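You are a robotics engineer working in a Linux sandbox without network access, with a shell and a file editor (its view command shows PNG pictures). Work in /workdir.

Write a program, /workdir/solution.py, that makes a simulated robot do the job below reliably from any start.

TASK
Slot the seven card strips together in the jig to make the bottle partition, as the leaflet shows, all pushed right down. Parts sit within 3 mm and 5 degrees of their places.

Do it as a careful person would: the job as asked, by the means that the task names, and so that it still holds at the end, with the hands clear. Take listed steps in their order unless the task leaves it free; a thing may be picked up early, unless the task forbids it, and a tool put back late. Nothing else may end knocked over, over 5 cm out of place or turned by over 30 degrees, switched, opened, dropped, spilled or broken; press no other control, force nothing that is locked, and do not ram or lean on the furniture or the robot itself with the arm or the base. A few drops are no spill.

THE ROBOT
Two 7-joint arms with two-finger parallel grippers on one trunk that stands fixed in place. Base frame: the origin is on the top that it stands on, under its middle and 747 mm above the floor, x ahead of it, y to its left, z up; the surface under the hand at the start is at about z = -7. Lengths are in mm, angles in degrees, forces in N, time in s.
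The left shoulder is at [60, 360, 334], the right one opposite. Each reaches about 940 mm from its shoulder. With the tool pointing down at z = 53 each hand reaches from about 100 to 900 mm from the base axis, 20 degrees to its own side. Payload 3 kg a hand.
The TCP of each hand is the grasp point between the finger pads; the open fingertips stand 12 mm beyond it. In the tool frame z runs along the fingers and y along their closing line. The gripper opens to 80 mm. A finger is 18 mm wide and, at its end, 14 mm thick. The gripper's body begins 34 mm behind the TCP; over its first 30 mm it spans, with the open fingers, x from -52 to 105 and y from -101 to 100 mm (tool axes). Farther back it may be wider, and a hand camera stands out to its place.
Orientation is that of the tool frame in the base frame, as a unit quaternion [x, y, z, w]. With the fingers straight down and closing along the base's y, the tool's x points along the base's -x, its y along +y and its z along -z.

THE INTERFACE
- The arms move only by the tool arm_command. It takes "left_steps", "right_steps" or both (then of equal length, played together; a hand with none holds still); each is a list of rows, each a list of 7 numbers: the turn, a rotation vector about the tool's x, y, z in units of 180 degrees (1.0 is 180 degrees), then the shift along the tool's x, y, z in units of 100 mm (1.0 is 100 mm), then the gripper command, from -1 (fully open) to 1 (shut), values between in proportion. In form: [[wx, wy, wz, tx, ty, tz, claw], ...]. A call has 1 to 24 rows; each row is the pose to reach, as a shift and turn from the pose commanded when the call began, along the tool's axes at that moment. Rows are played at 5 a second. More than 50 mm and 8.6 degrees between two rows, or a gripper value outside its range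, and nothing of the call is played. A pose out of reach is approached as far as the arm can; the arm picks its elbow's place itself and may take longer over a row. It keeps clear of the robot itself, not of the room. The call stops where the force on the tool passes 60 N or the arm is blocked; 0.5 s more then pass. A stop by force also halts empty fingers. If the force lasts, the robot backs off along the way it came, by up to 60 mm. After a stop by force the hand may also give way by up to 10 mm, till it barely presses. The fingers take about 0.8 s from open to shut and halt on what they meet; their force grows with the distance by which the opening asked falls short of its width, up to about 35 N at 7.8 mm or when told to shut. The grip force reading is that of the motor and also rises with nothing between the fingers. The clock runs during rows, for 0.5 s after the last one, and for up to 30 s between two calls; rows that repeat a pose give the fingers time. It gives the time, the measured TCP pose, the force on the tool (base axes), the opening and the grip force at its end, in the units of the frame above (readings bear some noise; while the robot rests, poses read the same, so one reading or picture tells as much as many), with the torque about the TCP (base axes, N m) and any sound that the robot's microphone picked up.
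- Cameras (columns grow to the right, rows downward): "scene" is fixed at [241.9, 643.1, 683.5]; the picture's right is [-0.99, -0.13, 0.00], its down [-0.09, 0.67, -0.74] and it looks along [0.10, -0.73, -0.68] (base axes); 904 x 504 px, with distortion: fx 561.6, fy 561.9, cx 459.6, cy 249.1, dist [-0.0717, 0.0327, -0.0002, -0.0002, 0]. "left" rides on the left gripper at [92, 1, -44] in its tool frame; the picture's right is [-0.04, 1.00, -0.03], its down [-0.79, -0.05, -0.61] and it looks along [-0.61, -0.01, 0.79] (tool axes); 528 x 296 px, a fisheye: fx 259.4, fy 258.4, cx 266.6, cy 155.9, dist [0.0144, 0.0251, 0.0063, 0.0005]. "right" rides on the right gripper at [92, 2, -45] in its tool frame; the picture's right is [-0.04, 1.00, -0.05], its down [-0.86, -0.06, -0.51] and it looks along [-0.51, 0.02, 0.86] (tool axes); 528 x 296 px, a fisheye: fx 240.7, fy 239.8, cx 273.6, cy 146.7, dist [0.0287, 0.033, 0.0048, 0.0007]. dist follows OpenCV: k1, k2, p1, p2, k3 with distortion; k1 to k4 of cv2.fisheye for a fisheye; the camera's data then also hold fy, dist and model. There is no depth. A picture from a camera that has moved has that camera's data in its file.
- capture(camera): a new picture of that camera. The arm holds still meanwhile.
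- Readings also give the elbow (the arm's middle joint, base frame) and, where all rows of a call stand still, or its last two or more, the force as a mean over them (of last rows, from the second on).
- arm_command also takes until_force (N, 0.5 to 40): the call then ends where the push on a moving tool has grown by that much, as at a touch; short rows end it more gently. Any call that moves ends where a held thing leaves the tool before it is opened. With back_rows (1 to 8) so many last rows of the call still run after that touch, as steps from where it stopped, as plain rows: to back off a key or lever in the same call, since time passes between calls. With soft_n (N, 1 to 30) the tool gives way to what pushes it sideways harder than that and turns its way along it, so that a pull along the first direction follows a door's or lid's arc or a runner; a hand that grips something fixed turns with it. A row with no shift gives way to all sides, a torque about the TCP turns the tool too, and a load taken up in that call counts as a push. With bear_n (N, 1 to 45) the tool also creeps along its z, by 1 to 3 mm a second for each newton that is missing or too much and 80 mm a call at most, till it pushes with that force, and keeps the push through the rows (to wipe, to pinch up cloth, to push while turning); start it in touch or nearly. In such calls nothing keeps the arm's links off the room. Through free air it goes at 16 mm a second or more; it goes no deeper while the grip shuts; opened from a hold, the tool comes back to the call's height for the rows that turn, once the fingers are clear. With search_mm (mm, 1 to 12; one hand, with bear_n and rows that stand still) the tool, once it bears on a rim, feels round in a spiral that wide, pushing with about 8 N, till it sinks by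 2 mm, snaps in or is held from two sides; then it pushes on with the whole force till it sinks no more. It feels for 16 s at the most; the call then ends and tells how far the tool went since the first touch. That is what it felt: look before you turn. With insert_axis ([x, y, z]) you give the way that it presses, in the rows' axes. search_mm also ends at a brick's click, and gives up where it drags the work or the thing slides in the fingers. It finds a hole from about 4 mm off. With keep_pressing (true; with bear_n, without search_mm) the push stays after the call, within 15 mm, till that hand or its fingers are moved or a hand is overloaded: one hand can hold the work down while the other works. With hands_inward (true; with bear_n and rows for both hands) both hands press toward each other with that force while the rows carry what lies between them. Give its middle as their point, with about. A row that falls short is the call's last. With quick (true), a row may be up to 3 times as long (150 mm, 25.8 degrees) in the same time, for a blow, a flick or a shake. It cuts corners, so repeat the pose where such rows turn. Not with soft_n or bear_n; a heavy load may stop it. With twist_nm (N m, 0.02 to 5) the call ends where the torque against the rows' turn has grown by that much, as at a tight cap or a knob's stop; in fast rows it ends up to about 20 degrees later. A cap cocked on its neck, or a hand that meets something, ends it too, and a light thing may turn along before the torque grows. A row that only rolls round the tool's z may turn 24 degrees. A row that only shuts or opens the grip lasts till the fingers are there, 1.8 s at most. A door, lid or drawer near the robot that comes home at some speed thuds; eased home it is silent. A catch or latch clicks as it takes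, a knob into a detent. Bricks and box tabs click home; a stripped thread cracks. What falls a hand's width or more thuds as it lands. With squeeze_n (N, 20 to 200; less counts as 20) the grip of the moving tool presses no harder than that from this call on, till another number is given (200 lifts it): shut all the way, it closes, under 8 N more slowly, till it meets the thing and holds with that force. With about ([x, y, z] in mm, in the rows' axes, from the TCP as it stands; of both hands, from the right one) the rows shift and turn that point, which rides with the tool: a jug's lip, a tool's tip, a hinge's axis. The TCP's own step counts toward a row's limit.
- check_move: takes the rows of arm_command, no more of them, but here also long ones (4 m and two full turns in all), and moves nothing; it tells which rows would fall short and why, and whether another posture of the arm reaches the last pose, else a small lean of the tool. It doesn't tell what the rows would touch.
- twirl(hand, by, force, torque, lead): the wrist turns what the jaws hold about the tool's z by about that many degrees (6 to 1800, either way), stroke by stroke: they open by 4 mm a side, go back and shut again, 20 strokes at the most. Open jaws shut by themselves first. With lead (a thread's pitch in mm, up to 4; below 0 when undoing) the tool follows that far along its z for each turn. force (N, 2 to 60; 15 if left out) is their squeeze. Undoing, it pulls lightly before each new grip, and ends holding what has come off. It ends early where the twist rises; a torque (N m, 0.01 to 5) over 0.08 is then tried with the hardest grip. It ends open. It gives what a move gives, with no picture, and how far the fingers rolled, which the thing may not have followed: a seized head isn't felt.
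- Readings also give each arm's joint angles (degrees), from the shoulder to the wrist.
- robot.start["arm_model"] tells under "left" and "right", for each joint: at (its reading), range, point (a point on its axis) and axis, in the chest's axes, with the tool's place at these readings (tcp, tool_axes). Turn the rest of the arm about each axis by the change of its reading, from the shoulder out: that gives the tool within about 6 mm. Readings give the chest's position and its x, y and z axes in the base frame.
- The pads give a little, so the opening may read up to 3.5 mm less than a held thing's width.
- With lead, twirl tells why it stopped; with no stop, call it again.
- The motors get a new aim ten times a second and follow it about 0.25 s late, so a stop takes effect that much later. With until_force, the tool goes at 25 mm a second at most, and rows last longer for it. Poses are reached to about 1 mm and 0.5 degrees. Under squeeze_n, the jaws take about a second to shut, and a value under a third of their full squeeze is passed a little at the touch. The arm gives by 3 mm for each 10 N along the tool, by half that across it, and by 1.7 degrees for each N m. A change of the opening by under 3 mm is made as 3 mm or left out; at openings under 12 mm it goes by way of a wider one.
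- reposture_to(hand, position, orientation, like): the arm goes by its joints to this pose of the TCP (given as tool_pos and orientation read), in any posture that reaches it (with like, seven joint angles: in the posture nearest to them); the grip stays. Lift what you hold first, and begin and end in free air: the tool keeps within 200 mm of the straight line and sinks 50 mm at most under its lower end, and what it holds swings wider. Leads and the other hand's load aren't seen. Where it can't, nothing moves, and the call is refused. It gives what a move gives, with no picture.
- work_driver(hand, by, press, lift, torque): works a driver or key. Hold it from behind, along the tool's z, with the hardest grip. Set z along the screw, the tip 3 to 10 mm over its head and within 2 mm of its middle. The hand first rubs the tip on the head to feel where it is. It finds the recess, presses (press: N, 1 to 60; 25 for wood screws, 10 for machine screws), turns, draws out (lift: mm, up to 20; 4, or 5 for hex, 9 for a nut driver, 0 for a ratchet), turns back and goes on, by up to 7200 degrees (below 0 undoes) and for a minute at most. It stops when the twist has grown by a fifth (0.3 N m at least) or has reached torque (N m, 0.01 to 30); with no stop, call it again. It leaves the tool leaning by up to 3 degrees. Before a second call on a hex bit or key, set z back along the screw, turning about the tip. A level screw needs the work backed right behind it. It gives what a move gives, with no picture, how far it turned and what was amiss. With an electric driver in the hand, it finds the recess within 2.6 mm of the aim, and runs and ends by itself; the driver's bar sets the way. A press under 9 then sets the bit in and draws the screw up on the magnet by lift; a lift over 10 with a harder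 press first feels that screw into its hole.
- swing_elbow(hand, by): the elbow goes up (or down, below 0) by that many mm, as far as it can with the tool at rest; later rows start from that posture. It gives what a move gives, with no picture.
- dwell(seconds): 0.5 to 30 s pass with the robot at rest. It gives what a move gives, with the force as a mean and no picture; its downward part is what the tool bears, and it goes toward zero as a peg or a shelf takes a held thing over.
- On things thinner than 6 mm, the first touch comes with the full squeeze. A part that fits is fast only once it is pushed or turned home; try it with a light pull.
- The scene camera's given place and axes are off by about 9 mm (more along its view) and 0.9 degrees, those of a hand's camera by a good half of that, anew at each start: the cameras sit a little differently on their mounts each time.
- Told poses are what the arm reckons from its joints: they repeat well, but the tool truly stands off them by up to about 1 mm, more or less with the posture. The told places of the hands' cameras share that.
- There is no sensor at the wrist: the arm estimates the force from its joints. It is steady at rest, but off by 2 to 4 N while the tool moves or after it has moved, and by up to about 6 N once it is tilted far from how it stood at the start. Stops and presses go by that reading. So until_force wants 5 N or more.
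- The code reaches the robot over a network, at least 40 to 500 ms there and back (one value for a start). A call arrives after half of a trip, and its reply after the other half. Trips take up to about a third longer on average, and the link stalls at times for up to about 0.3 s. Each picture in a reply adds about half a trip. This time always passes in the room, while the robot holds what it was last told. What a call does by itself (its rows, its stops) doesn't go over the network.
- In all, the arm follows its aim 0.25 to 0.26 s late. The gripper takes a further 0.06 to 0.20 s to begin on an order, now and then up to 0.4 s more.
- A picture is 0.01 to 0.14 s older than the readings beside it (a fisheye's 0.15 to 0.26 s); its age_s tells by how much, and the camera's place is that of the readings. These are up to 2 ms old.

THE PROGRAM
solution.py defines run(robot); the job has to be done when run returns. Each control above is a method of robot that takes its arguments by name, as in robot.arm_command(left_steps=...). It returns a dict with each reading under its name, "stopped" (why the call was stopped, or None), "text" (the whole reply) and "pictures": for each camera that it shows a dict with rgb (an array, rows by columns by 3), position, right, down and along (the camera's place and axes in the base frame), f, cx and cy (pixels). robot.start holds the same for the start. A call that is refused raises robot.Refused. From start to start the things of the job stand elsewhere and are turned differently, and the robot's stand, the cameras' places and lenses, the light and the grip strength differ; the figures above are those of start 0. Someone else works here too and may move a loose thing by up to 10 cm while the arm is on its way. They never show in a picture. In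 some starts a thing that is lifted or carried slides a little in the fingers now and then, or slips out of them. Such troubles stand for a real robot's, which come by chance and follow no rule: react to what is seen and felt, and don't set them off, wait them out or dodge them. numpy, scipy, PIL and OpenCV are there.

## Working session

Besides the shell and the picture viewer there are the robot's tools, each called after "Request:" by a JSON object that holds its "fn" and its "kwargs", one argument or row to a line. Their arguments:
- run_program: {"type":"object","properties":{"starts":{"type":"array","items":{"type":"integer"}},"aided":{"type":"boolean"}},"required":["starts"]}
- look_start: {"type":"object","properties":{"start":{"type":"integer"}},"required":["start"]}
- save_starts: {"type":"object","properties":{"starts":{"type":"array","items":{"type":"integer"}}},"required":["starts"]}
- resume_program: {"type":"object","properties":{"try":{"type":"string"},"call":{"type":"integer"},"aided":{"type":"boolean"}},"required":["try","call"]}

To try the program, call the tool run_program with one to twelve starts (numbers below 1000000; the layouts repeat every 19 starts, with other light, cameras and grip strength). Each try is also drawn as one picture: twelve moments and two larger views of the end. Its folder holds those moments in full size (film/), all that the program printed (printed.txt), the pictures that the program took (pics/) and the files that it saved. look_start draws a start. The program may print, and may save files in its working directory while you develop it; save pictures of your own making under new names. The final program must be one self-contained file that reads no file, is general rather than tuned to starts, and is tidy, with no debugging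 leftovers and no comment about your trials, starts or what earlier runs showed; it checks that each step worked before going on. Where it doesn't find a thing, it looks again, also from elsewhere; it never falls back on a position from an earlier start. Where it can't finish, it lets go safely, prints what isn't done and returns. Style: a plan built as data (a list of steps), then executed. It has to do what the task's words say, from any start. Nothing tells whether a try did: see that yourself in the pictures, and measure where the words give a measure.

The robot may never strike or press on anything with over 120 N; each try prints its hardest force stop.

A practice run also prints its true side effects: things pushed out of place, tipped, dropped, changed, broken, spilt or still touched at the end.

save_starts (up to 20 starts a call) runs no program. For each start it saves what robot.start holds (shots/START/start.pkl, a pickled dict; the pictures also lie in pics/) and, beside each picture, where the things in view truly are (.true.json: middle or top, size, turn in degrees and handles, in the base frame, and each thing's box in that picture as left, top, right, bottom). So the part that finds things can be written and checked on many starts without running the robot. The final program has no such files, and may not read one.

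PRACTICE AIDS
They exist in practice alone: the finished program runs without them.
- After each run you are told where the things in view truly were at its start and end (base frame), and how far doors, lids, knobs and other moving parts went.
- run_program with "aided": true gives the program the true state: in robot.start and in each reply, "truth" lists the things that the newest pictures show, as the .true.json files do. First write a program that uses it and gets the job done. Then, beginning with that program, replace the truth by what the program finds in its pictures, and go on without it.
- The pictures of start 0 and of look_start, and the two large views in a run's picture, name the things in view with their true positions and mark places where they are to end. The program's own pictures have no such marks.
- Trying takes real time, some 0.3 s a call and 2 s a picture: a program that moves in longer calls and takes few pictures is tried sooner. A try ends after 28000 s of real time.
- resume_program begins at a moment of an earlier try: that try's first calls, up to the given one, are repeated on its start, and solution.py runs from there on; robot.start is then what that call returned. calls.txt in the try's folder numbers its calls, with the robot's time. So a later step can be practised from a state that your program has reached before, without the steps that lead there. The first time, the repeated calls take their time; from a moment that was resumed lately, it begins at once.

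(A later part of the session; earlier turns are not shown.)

```bash
cd /workdir && ls -la . src dev runs | head -100 && cat src/00_head.py src/10_arm.py
```

```text
.:
total 84
drwxr-xr-x 10 agent agent  4096 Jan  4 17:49 .
drwxr-xr-x 22 root  root   4096 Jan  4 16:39 ..
drwxr-xr-x  2 agent agent  4096 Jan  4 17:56 dev
drwxr-xr-x  3 agent agent  4096 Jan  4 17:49 old
drwxr-xr-x  2 agent agent  4096 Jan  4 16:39 pics
drwxr-xr-x 23 agent agent  4096 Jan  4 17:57 runs
drwxr-xr-x 42 agent agent  4096 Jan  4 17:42 shots
-rw-r--r--  1 agent agent 42589 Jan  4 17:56 solution.py
drwxr-xr-x  2 agent agent  4096 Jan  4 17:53 src
drwxr-xr-x  3 agent agent  4096 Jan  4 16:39 start0
drwxr-xr-x  2 agent agent  4096 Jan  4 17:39 v

dev:
total 104
drwxr-xr-x  2 agent agent 4096 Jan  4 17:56 .
drwxr-xr-x 10 agent agent 4096 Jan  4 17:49 ..
-rw-r--r--  1 agent agent 4334 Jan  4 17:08 aided1.py
-rw-r--r--  1 agent agent 2319 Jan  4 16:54 base.py
-rw-r--r--  1 agent agent 1281 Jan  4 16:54 e1.py
-rw-r--r--  1 agent agent  942 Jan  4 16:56 e2.py
-rw-r--r--  1 agent agent 1780 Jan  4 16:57 e3.py
-rw-r--r--  1 agent agent  719 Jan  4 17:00 e4.py
-rw-r--r--  1 agent agent  843 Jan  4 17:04 e5.py
-rw-r--r--  1 agent agent  675 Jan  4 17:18 e6.py
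-rw-r--r--  1 agent agent 1223 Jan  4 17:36 e7.py
-rw-r--r--  1 agent agent  693 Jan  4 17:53 e8.py
-rw-r--r--  1 agent agent 2634 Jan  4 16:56 g1.py
-rw-r--r--  1 agent agent 2321 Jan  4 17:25 g2.py
-rw-r--r--  1 agent agent 1864 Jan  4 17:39 g3.py
-rw-r--r--  1 agent agent 1172 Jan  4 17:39 g4.py
-rw-r--r--  1 agent agent 4084 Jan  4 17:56 hook.py
-rw-r--r--  1 agent agent 5638 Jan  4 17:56 job1.py
-rw-r--r--  1 agent agent 2344 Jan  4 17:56 lib.py
-rw-r--r--  1 agent agent  708 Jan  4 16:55 mont.py
-rw-r--r--  1 agent agent  885 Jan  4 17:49 t1.py
-rw-r--r--  1 agent agent  883 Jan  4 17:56 t2.py
-rw-r--r--  1 agent agent  621 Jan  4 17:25 tr.py
-rw-r--r--  1 agent agent  598 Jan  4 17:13 u.py

runs:
total 92
drwxr-xr-x 23 agent agent 4096 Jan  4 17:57 .
drwxr-xr-x 10 agent agent 4096 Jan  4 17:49 ..
drwxr-xr-x  4 agent agent 4096 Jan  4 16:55 002_start0
drwxr-xr-x  4 agent agent 4096 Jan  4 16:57 003_start0
drwxr-xr-x  4 agent agent 4096 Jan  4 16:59 004_start0
drwxr-xr-x  4 agent agent 4096 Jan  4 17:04 005_start0
drwxr-xr-x  4 agent agent 4096 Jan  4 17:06 006_start0
drwxr-xr-x  4 agent agent 4096 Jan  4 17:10 007_start1
drwxr-xr-x  4 agent agent 4096 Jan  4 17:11 007_start18
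drwxr-xr-x  4 agent agent 4096 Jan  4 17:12 007_start5
drwxr-xr-x  3 agent agent 4096 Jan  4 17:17 008_start1
drwxr-xr-x  4 agent agent 4096 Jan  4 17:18 009_start1
drwxr-xr-x  4 agent agent 4096 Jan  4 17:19 010_start1
drwxr-xr-x  4 agent agent 4096 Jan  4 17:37 011_start0
drwxr-xr-x  4 agent agent 4096 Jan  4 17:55 013_start15
drwxr-xr-x  4 agent agent 4096 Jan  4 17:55 013_start18
drwxr-xr-x  4 agent agent 4096 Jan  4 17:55 013_start28
drwxr-xr-x  4 agent agent 4096 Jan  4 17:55 013_start4
drwxr-xr-x  4 agent agent 4096 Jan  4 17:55 013_start5
drwxr-xr-x  4 agent agent 4096 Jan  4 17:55 013_start7
drwxr-xr-x  4 agent agent 4096 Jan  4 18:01 014_start1
drwxr-xr-x  4 agent agent 4096 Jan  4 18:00 014_start18
drwxr-xr-x  4 agent agent 4096 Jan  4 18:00 014_start5

src:
total 52
drwxr-xr-x  2 agent agent 4096 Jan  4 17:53 .
drwxr-xr-x 10 agent agent 4096 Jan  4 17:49 ..
-rw-r--r--  1 agent agent 2331 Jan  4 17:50 00_head.py
-rw-r--r--  1 agent agent 7454 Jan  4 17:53 10_arm.py
-rw-r--r--  1 agent agent 4609 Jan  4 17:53 20_view.py
-rw-r--r--  1 agent agent 8049 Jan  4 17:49 30_parts.py
-rw-r--r--  1 agent agent 4215 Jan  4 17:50 40_jig.py
-rw-r--r--  1 agent agent 2188 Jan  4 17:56 50_strips.py
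-rw-r--r--  1 agent agent 4021 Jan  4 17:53 60_hand.py
"""Slot seven card strips together in a jig to make a bottle partition."""
import itertools
from dataclasses import dataclass, replace
from functools import cached_property

import cv2
import numpy as np
from scipy.ndimage import gaussian_filter1d
from scipy.spatial.transform import Rotation

UP = np.array([0.0, 0.0, 1.0])


class Trouble(Exception):
    """A step did not work out."""


def turn(axes, degrees):
    return Rotation.from_euler(axes, degrees, degrees=True).as_matrix()


def spin(vector):
    return Rotation.from_rotvec(vector, degrees=True).as_matrix()


def spin_of(matrix):
    return Rotation.from_matrix(matrix).as_rotvec(degrees=True)


def wrap(degrees):
    return (degrees + 180.0) % 360.0 - 180.0


def norm(vectors):
    return np.linalg.norm(vectors, axis=-1)


def around(reach, step):
    """Even steps to both sides of zero."""
    return step * np.arange(-(reach // step), reach // step + 1)


def grid(*ranges):
    """Every combination of the given values, one to a row."""
    return np.stack(np.meshgrid(*ranges, indexing="ij"), -1).reshape(-1, len(ranges)).astype(float)


@dataclass(frozen=True, eq=False)
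class Frame:
    """Where a thing is: its origin, its axes as columns, and its size against nominal."""
    at: np.ndarray
    axes: np.ndarray
    scale: float = 1.0

    @classmethod
    def level(cls, at, yaw=0.0, scale=1.0):
        return cls(np.array(at, float), turn("z", yaw), scale)

    @property
    def yaw(self):
        return np.degrees(np.arctan2(self.axes[1, 0], self.axes[0, 0]))

    @property
    def inverse(self):
        return Frame(-self.at @ self.axes / self.scale, self.axes.T, 1.0 / self.scale)

    def point(self, own):
        return self.at + self.scale * np.asarray(own, float) @ self.axes.T

    def __matmul__(self, inner):
        return Frame(self.point(inner.at), self.axes @ inner.axes, self.scale * inner.scale)

    def nudged(self, change, pivot=(0.0, 0.0, 0.0)):
        """Shifted by three numbers and turned by three more, in its own axes and about its own point."""
        axes = spin(change[3:])
        return self @ Frame(np.add(change[:3], pivot) - axes @ pivot, axes)

    def change_to(self, other):
        step = self.inverse @ other
        return np.concatenate([step.at, spin_of(step.axes)])


ORIGIN = Frame.level([0, 0, 0])

# ---------------------------------------------------------------- the arms

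FINGERS_DOWN = np.diag([-1.0, 1.0, -1.0])
FINGERTIP = 12.0                 # beyond the TCP
WRIST_BACK, WRIST_ASIDE = 207.0, 88.0
EASY_SPAN = (245.0, 670.0)       # shoulder to wrist, well within the elbow's range
FULL_SPAN = (195.0, 705.0)
ROLL_MIDDLE, ROLL_PLAY = -45.0, 140.0    # the last joint's range, less a margin
CRUISE_Z = 350.0                 # above all that stands on the table


@dataclass(frozen=True)
class Pose:
    """A tool pose. The heading runs from the hand's camera to its fingers; pitch lifts the camera."""
    at: np.ndarray
    heading: float
    pitch: float = 0.0
    bank: float = 0.0

    @classmethod
    def of(cls, at, axes):
        heading, pitch, bank = Rotation.from_matrix(axes @ FINGERS_DOWN).as_euler("ZYX", degrees=True)
        return cls(np.array(at, float), heading, pitch, bank)

    @property
    def axes(self):
        return turn("ZYX", [self.heading, self.pitch, self.bank]) @ FINGERS_DOWN

    @property
    def frame(self):
        return Frame(self.at, self.axes)

    def shifted(self, by):
        return replace(self, at=self.at + by)

    def raised(self, by):
        return self.shifted(by * UP)

    def at_height(self, z):
        return self.raised(z - self.at[2])


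class Arm:
    """One arm: its readings, its reach and its moves."""

    def __init__(self, robot, side):
        self.robot, self.side = robot, side
        self.sign = 1.0 if side == "left" else -1.0
        start = robot.start
        self.shoulder = np.add(start["chest position"], start["arm_model"][side]["point"][0])
        self.read(start)
        self.aim = self.pose
        self.opening = self.gap

    def read(self, reply):
        def own(name):
            return reply[f"{self.side}_{name}"]
        self.pose = Pose.of(own("tool_pos"), Rotation.from_quat(own("orientation")).as_matrix())
        self.force = np.array(own("wrist_force"), float)
        self.gap = own("finger_gap")
        self.joints = own("joint angles")
        self.elbow = np.array(own("elbow"), float)

    def wrist_offset(self, pose):
        return pose.at - WRIST_BACK * pose.axes[:, 2] - self.shoulder

    def span(self, pose):
        """Distance from shoulder to wrist with the elbow up."""
        offset, axis = self.wrist_offset(pose), pose.axes[:, 2]
        along = offset @ axis
        return np.hypot(along, norm(offset - along * axis) - WRIST_ASIDE)

    def bearing(self, pose):
        offset = self.wrist_offset(pose)
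        return np.degrees(np.arctan2(offset[1], offset[0]))

    def roll(self, pose):
        """How far the last joint stands from the middle of its range."""
        return wrap(self.sign * (pose.heading - self.bearing(pose)) - ROLL_MIDDLE)

    def strain(self, pose):
        """0 for an easy pose, 1 at the edge of the reach, more beyond it."""
        span = self.span(pose)
        return max(0.0, (EASY_SPAN[0] - span) / (EASY_SPAN[0] - FULL_SPAN[0]),
                   (span - EASY_SPAN[1]) / (FULL_SPAN[1] - EASY_SPAN[1]),
                   (abs(self.roll(pose)) - ROLL_PLAY) / 15.0 + 1.0)

    def within(self, pose, low=EASY_SPAN[0], high=EASY_SPAN[1]):
        """The pose, moved toward or away from the shoulder till the span is within the limits."""
        for _ in range(6):
            span = self.span(pose)
            pose = pose.shifted(turn("z", self.bearing(pose))[:, 0] * (np.clip(span, low, high) - span))
        return pose

    def play(self, poses, **options):
        """Go through the poses. Returns why the arm stopped early, or None."""
        for first in range(0, len(poses), 20):
            part, origin, axes = poses[first:first + 20], self.aim, self.aim.axes
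            rows = [[*map(float, spin_of(axes.T @ pose.axes) / 180.0),
                     *map(float, axes.T @ (pose.at - origin.at) / 100.0),
                     float(np.clip(1.0 - self.opening / 40.0, -1.0, 1.0))] for pose in part]
            reply = self.robot.arm_command(**{f"{self.side}_steps": rows}, **options)
            self.read(reply)
            self.aim = part[-1]
            if reply["stopped"]:
                way = self.aim.at - origin.at
                got = np.clip((self.pose.at - origin.at) @ way / max(way @ way, 1e-6), 0.0, 1.0)
                self.aim = replace(self.pose, at=origin.at + got * way)
            self.follow_readings(bool(reply["stopped"]))
            if reply["stopped"]:
                return reply["stopped"]
        return None

    def follow_readings(self, stopped):
        """Keep the reckoned aim near the readings, unless a load holds the arm off its aim."""
        if norm(self.force) > 4.0 and not stopped:
            return
        miss = self.pose.at - self.aim.at
        twist = spin_of(self.pose.axes @ self.aim.axes.T)
        share = 1.0 if norm(miss) > 3.0 or norm(twist) > 1.5 else 0.25
        self.aim = Pose.of(self.aim.at + share * miss, spin(share * twist) @ self.aim.axes)

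    def path(self, goal, step):
        """Poses along a line to the goal, turning the way the wrist can and skirting the shoulder."""
        origin = self.aim
        swing = self.sign * (self.roll(goal) - self.roll(origin)) + wrap(self.bearing(goal) - self.bearing(origin))
        angles = np.array([swing, goal.pitch - origin.pitch, goal.bank - origin.bank])
        count = int(max(norm(goal.at - origin.at) / step, norm(angles) / 7.0)) + 1
        nearest = min(EASY_SPAN[0], self.span(origin) - 3.0, self.span(goal) - 3.0)
        begin = np.array([origin.heading, origin.pitch, origin.bank])
        poses = [Pose(origin.at + (goal.at - origin.at) * k, *(begin + angles * k))
                 for k in np.arange(1, count + 1) / count]
        if norm((goal.at - origin.at)[:2]) < 30.0:
            return poses
        return [self.cleared(self.within(pose, nearest, np.inf)) for pose in poses[:-1]] + poses[-1:]

    def cleared(self, pose):
        return pose

    def go(self, goal, step=30.0):
        """Move through free air, and make sure of the arrival."""
        for _ in range(3):
            stopped = self.play(self.path(goal, step) + [goal])
            if stopped:
                raise Trouble(f"the {self.side} arm was {stopped}")
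            if norm(self.pose.at - goal.at) < 2.5 and norm(spin_of(self.pose.axes @ goal.axes.T)) < 1.5:
                return
        raise Trouble(f"the {self.side} arm does not reach {goal.at.round()}")

    def feel(self, goal, force, step=4.0):
        """Move slowly toward the goal. True if the force ended the move."""
        return bool(self.play(self.path(goal, step), until_force=force))

    def set_jaws(self, opening):
        self.opening = opening
        self.play([self.aim] * 3)

    def lift_elbow(self):
        """Bring the elbow back up if it has wandered to the side."""
        across = turn("z", self.bearing(self.pose))[:, 1]
        if abs((self.elbow - self.shoulder) @ across) > 90.0:
            self.read(self.robot.swing_elbow(hand=self.side, by=200.0))

    def rest_pose(self):
        bearing = self.sign * 35.0
        return Pose(self.shoulder + turn("z", bearing)[:, 0] * 400.0, 0.0).at_height(CRUISE_Z)

    def park(self):
        rest = self.rest_pose()
        if norm(self.aim.at - rest.at) > 10.0:
            if self.aim.at[2] < CRUISE_Z - 10.0:
                self.go(self.within(self.aim.at_height(CRUISE_Z)), 45.0)
            self.go(rest, 40.0)
```

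```bash
cd /workdir && cat src/20_view.py src/30_parts.py src/40_jig.py
```

```text
# ---------------------------------------------------------------- shapes, in mm at nominal size

@dataclass(frozen=True, eq=False)
class Shape:
    """A body as its edges (n, 2, 3) and as convex blocks, each a set of planes (k, 4)."""
    edges: np.ndarray
    blocks: tuple

    def __add__(self, other):
        return Shape(np.concatenate([self.edges, other.edges]), self.blocks + other.blocks)

    def placed(self, frame):
        def move(planes):
            normals = planes[:, :3] @ frame.axes.T
            return np.column_stack([normals, frame.scale * planes[:, 3] + normals @ frame.at])
        return Shape(frame.point(self.edges), tuple(map(move, self.blocks)))

    def hides(self, eye, points, margin=-0.05):
        """Which points lie behind the body (grown by the margin) as seen from the eye."""
        hidden = np.zeros(len(points), bool)
        for planes in self.blocks:
            room = planes[:, 3] + margin - planes[:, :3] @ eye
            rate = (points - eye) @ planes[:, :3].T
            share = room / np.where(np.abs(rate) < 1e-9, 1e-9, rate)
            enter = np.where(rate <= -1e-9, share, 0.0).max(1)
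            leave = np.where(rate > -1e-9, share, 1.0).min(1)
            hidden |= np.maximum(enter, 0.0) < np.minimum(leave, 1.0)
        return hidden


NOTHING = Shape(np.zeros((0, 2, 3)), ())


def prism(outline, axis, low, high):
    """An outline in the two other axes, drawn out along one axis. It hides what its hull hides."""
    outline = np.array(outline, float)
    low, high = sorted((low, high))
    first, second = np.insert(outline, axis, low, 1), np.insert(outline, axis, high, 1)
    edges = np.concatenate([np.stack(pair, 1) for pair in (
        (first, np.roll(first, -1, 0)), (second, np.roll(second, -1, 0)), (first, second))])
    hull = outline[cv2.convexHull(outline.astype(np.float32), returnPoints=False)[:, 0]]
    sides = np.roll(hull, -1, 0) - hull
    normals = np.column_stack([sides[:, 1], -sides[:, 0]]) / norm(sides)[:, None]
    normals *= np.sign(np.sum(normals * (hull - hull.mean(0)), 1))[:, None]
    walls = np.column_stack([np.insert(normals, axis, 0.0, 1), np.sum(normals * hull, 1)])
    caps = [[*np.eye(3)[axis], high], [*-np.eye(3)[axis], -low]]
    return Shape(edges, (np.vstack([walls, caps]),))


def box(xs, ys, zs):
    return prism([(xs[0], ys[0]), (xs[1], ys[0]), (xs[1], ys[1]), (xs[0], ys[1])], 2, *zs)


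def dots(edges, counts):
    """So many points on each edge, and the edges' directions there."""
    edge = np.repeat(np.arange(len(counts)), counts)
    share = (np.arange(len(edge)) - (np.cumsum(counts) - counts)[edge] + 0.5) / counts[edge]
    ways = edges[edge, 1] - edges[edge, 0]
    return edges[edge, 0] + share[:, None] * ways, ways / norm(ways)[:, None]


PITCH, HEIGHT, CARD = 38.0, 56.0, 2.0
LENGTH = {"long": 174.0, "short": 136.0}
SLOTS = {"long": (-57.0, -19.0, 19.0, 57.0), "short": (-38.0, 0.0, 38.0)}
PLATE = np.array([79.6, 109.8])          # half the jig's width and length
TABLE_Z, RACK_Z, WALL_Z = -12.0, -3.5, 24.3      # against the jig's floor


def jig_shape():
    """The jig: a plate with a wall and a comb at each end. The long strips run along its y."""
    shape = box((-PLATE[0], PLATE[0]), (-PLATE[1], PLATE[1]), (TABLE_Z, 0.0))
    wall = np.array([(87.5, 0), (101, 0), (101, WALL_Z), (89.9, WALL_Z), (87.5, 20.2)])
    teeth = (np.array([(1.4, 0), (36.6, 0), (36.6, 16.2), (34.2, 20.2), (3.8, 20.2), (1.4, 16.2)]),
             np.array([(39.4, 0), (57.9, 0), (57.9, 20.2), (41.8, 20.2), (39.4, 16.2)]))
    for end in (1, -1):
        shape += prism(wall * [end, 1], 0, -57.9, 57.9)
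        for tooth, side in itertools.product(teeth, (1, -1)):
            shape += prism(tooth * [side, 1], 1, 73.0 * end, 87.5 * end)
    return shape


def strip_shape(kind, thickness=CARD):
    """An upright strip about its middle: x along it, y through it."""
    half, top = LENGTH[kind] / 2, HEIGHT / 2
    notch = [(-4.6, top), (-1.3, top - 5), (-1.3, 0), (1.3, 0), (1.3, top - 5), (4.6, top)]
    outline = [(-half, top), *[(slot + x, z) for slot in SLOTS[kind] for x, z in notch],
               (half, top), (half, -top), (-half, -top)]
    return prism(np.array(outline) * [1, 1 if kind == "long" else -1], 1, -thickness / 2, thickness / 2)


def finger_shape(gap):
    """Both fingers in the tool's frame, a little oversize."""
    side = np.array([(-0.5, 13), (16, 13), (29, -20), (29, -60), (-0.5, -60)]) + [gap / 2, 0]
    return prism(side, 0, -10, 10) + prism(side * [-1, 1], 0, -10, 10)


JIG = jig_shape()
STRIPS = {kind: strip_shape(kind) for kind in LENGTH}


# ---------------------------------------------------------------- pictures and edges

def told_camera(picture):
    return Frame(np.array(picture["position"], float),
                 np.column_stack([picture[key] for key in ("right", "down", "along")]))


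class View:
    """A picture with its camera's frame, and the fingers that stand in its way."""

    def __init__(self, picture, camera, fingers=NOTHING):
        self.picture, self.camera, self.fingers = picture, camera, fingers

    @cached_property
    def image(self):
        """The picture with its dark parts lifted."""
        return 16.0 * np.sqrt(self.picture["rgb"].astype(np.float32) + 16.0)

    @cached_property
    def grain(self):
        """At each pixel, how clearly an edge runs there and which way, as a vector at twice its angle."""
        smooth = cv2.GaussianBlur(self.image, None, 0.7)
        du, dv = (cv2.Scharr(smooth, -1, *order) / 32.0 for order in ((1, 0), (0, 1)))
        moments = np.dstack([(du * du - dv * dv).sum(-1), 2 * (du * dv).sum(-1), (du * du + dv * dv).sum(-1)])
        moments = cv2.GaussianBlur(moments, None, 0.7)
        busy = cv2.dilate(moments[..., 2], np.ones((5, 5)))
        return moments[..., :2] / (0.75 * moments[..., 2] + 0.25 * busy + 6.0)[..., None]

    def project(self, points):
        x, y, z = np.moveaxis(((points - self.camera.at) @ self.camera.axes).astype(points.dtype), -1, 0)
        lens, k = self.picture, self.picture["dist"]
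        radius = np.sqrt(x * x + y * y) + 1e-6
        angle = np.arctan2(radius, z)
        if lens["model"] == "fisheye":
            square = np.minimum(angle, 1.4) ** 2
            out = angle * (1 + square * (k[0] + square * (k[1] + square * (k[2] + square * k[3]))))
        else:
            slope = np.tan(np.minimum(angle, 1.4))
            square = np.minimum(slope, 1.2) ** 2
            out = slope * (1 + square * (k[0] + square * (k[1] + square * k[4])))
        return np.stack([lens["cx"] + lens["f"] * out * x / radius, lens["cy"] + lens["fy"] * out * y / radius], -1)

    def shows(self, pixels, margin=3.0):
        height, width = self.image.shape[:2]
        u, v = pixels[..., 0], pixels[..., 1]
        inside = (u > margin) & (u < width - 1 - margin) & (v > margin) & (v < height - 1 - margin)
        return inside & (np.hypot(u - self.picture["cx"], v - self.picture["cy"]) < self.picture["f"])

    def trace(self, points, ways):
        """Where edge points lie in the picture, and the edges' normals there."""
        pixels = self.project(points)
        du, dv = np.moveaxis(self.project(points + 0.5 * ways) - pixels, -1, 0)
        size = np.sqrt(du * du + dv * dv) + 1e-6
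        return pixels, np.stack([-dv / size, du / size], -1)

    def clearness(self, points, ways):
        """How well the picture bears out edges through these points: 1 at best, about 0 by chance."""
        pixels, normals = self.trace(points, ways)
        (u, v), (first, second) = np.moveaxis(normals, -1, 0), np.moveaxis(look_up(self.grain, pixels), -1, 0)
        return first * (u * u - v * v) + second * 2 * u * v

    def sample(self, shape, frame, others=NOTHING, spacing=4.0):
        """Points some pixels apart, in the shape's own frame, on all of its edges that the view shows."""
        ends = self.project(frame.point(shape.edges))
        points, ways = dots(shape.edges, np.minimum(norm(ends[:, 1] - ends[:, 0]) / spacing + 0.3, 120).astype(int))
        there = frame.point(points)
        seen = self.shows(self.project(there))
        seen &= ~shape.placed(frame).hides(self.camera.at, there)
        seen &= ~(others + self.fingers).hides(self.camera.at, there, 0.5)
        return points[seen], ways[seen]

    def colour_steps(self, pixels, normals, reach):
        """The colour step near each expected edge point: where it is, and how sure."""
        offsets = around(reach + 2.5, 0.5)
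        along = np.stack([normals[:, 1], -normals[:, 0]], -1)
        across = pixels[:, None] + offsets[:, None] * normals[:, None]
        colours = np.mean([look_up(self.image, across + k * along[:, None]) for k in (-1.3, 0.0, 1.3)], axis=0)
        offset, height = peak(2.0 * norm(gaussian_filter1d(colours, 1.2, axis=1, order=1)), offsets, reach)
        return pixels + offset[:, None] * normals, np.clip((height - 2.0) / 6.0, 0.0, 1.0)


def look_up(image, pixels):
    flat = pixels.reshape(-1, 2).astype(np.float32)
    rows = np.resize(flat, (len(flat) // 512 + 1, 512, 2))
    found = cv2.remap(image, rows, None, cv2.INTER_LINEAR, borderMode=cv2.BORDER_REPLICATE)
    return found.reshape(-1, image.shape[2])[:len(flat)].reshape(*pixels.shape[:-1], image.shape[2])


def peak(strength, offsets, reach):
    """The best peak of each row of edge strengths, nearer ones preferred: its offset and height."""
    before, middle, after = strength[:, :-2], strength[:, 1:-1], strength[:, 2:]
    inner = offsets[1:-1]
    worth = np.sqrt(middle) * np.exp(-0.5 * (inner / (0.7 * reach)) ** 2)
    worth *= (middle >= before) & (middle > after) & (np.abs(inner) <= reach)
    best = np.arange(len(strength)), worth.argmax(1)
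    bend = np.minimum(before[best] - 2 * middle[best] + after[best], -1e-9)
    fine = np.clip(0.5 * (before[best] - after[best]) / bend, -0.5, 0.5)
    return inner[best[1]] + fine * (offsets[1] - offsets[0]), middle[best] * (worth[best] > 0)


def settle(misses, weights, values, spread, tolerance, rounds):
    """Robust least squares for values that are expected near zero. Returns them with their covariance."""
    for _ in range(rounds):
        now = misses(values)
        slopes = np.column_stack([(misses(values + 1e-3 * step) - now) / 1e-3 for step in np.diag(spread)])
        trust = weights / (1.0 + (now / tolerance) ** 2) ** 2
        doubt = np.linalg.inv(slopes.T @ (slopes * trust[:, None]) + np.eye(len(values)))
        values = values - spread * (doubt @ (slopes.T @ (trust * now) + values / spread))
    return values, doubt * np.outer(spread, spread)


@dataclass(frozen=True, eq=False)
class Fit:
    frame: Frame
    doubt: np.ndarray        # covariance of the frame's six numbers
    support: float           # the share of the edges in view that the pictures show there


def fit_shape(views, shape, guess, spread, reaches, others=NOTHING, pivot=(0.0, 0.0, 0.0)):
    """Move the shape from the guess till its edges lie on those of the pictures."""
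    def misses(values):
        frame = guess.nudged(values, pivot)
        return np.concatenate([np.sum((view.project(frame.point(points)) - found) * normals, 1)
                               for view, points, normals, found, _ in matches])

    def match(view, frame, reach):
        points, ways = view.sample(shape, frame, others)
        pixels, normals = view.trace(frame.point(points), ways @ frame.axes.T)
        return view, points, normals, *view.colour_steps(pixels, normals, reach)

    change = np.zeros(6)
    for reach in reaches:
        matches = [match(view, guess.nudged(change, pivot), reach) for view in views]
        weights = np.concatenate([sure for *_, sure in matches])
        change, doubt = settle(misses, weights, change, np.array(spread, float), reach / 2, 2)
    support = np.sum(weights * (np.abs(misses(change)) < 0.8)) / max(len(weights), 30)
    return Fit(guess.nudged(change, pivot), doubt, support)


def rate(view, points, ways, guess, changes, pivot=(0.0, 0.0, 0.0)):
    """The mean clearness of the edge points for each change to the guess."""
    worth = np.zeros(len(changes))
    turns, which = np.unique(changes[:, 3:], axis=0, return_inverse=True)
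    for number, vector in enumerate(turns):
        frame = guess.nudged([0.0, 0.0, 0.0, *vector], pivot)
        rows = np.flatnonzero(which.ravel() == number)
        for part in np.array_split(rows, len(rows) // 1000 + 1):
            there = frame.point(points) + (changes[part, :3] @ guess.axes.T)[:, None]
            worth[part] = view.clearness(np.float32(there), np.float32(ways @ frame.axes.T)).sum(1)
    return worth / max(len(points), 1)


# ---------------------------------------------------------------- finding the jig

def spot_jig(picture, middle, reach, cell, scales=(0.97,)):
    """The best wood-coloured rectangle of the jig's size on the table about a point, if there is one."""
    view, steps = View(picture, told_camera(picture)), around(reach, cell)
    ground = middle + grid(steps, steps, 0).reshape(len(steps), -1, 3)
    pixels = view.project(ground)
    shown = view.shows(pixels)
    if shown.mean() < 0.02:
        return None
    colours = look_up(picture["rgb"], pixels) + 4.0
    tints = colours / colours.sum(-1, keepdims=True)
    red, green, blue = np.moveaxis(tints / np.median(tints[shown], 0), -1, 0)
    hue = (green - blue) / np.maximum(red - blue, 1e-3)
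    wood = np.clip((red - blue) / (red + blue) / 0.1 - 0.8, 0.0, 1.0) * (hue > 0.15) * (hue < 1.0) * shown
    near = around(170.0, cell)
    window = grid(near, near).reshape(len(near), -1, 2)
    best, jig = 0.45, None
    for scale, yaw in itertools.product(scales, around(88.0, 2.0)):
        outside = (np.abs(window @ turn("z", yaw)[:2, :2]) - scale * PLATE).max(-1)
        plate, rim = outside < 0.0, (outside >= 0.0) & (outside < 25.0)
        worth = cv2.filter2D(wood, -1, plate / plate.sum() - rim / rim.sum(), borderType=cv2.BORDER_CONSTANT)
        if worth.max() > best:
            best, jig = worth.max(), Frame.level(ground[np.unravel_index(worth.argmax(), worth.shape)], yaw, scale)
    return jig


class Eye:
    """A hand's camera. From views of the jig it learns both its own mount and where the jig is for its arm."""
    SPREAD = np.array([15, 15, 15, 0.05, 0.05, 4, 5, 5, 5, 0.5, 0.5, 0.5, 0.06])      # jig, mount, size
    ARM_DOUBT = np.diag([0.35, 0.35, 0.35, 0.05, 0.05, 0.05]) ** 2

    def __init__(self, jig):
        self.first_guess = self.jig = jig
        self.values, self.covariance = np.zeros(len(self.SPREAD)), np.diag(self.SPREAD ** 2)
        self.sightings = []

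    def frames(self, values, told):
        """The jig in the base frame, and the camera in the jig's frame."""
        jig = self.first_guess.nudged(values[:6])
        jig = replace(jig, scale=jig.scale + values[12])
        return jig, jig.inverse @ told.nudged(values[6:12])

    def view(self, picture, tool, gap):
        camera = self.frames(self.values, told_camera(picture))[1]
        return View(picture, camera, finger_shape(gap).placed(self.jig.inverse @ tool))

    def learn(self, view, others=NOTHING):
        """Take in one more view of the jig. False if the view doesn't show it."""
        slack = np.clip(3.0 * self.doubt(view), 3.0, 18.0)
        changes = grid(around(slack, 1.5), around(slack, 1.5), around(slack, 3.0), 0, 0, around(slack / 9, 1.0))
        worth = rate(view, *view.sample(JIG, ORIGIN, others, 12.0), ORIGIN, changes)
        guess = ORIGIN.nudged(changes[worth.argmax()])
        fit = fit_shape([view], JIG, guess, (5, 5, 8, 1, 1, 1), (4, 3, 3, 2, 1.5), others)
        self.last = fit
        if fit.support < 0.55:
            return False
        sharpness = np.linalg.cholesky(np.linalg.inv(fit.doubt + self.ARM_DOUBT)).T
        self.sightings.append((told_camera(view.picture), fit.frame.inverse @ view.camera, sharpness))
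        for tolerance in (100.0, 10.0, 4.0):
            self.values, self.covariance = settle(self.misses, 1.0, self.values, self.SPREAD, tolerance, 2)
        self.jig = self.frames(self.values, view.camera)[0]
        return True

    def doubt(self, view):
        """How far the jig may lie from where the view is expected to show it."""
        cameras = (self.frames(self.values + step, told_camera(view.picture))[1]
                   for step in np.linalg.cholesky(self.covariance).T)
        return norm([norm(gap_between(view.camera, camera)[:3]) for camera in cameras])

    def misses(self, values):
        return np.concatenate([sharpness @ gap_between(seen, self.frames(values, told)[1])
                               for told, seen, sharpness in self.sightings])


def gap_between(camera, other):
    """How far the jig seems shifted and turned if the camera is taken for the other."""
    return ORIGIN.change_to(camera @ replace(other, scale=camera.scale).inverse)
```

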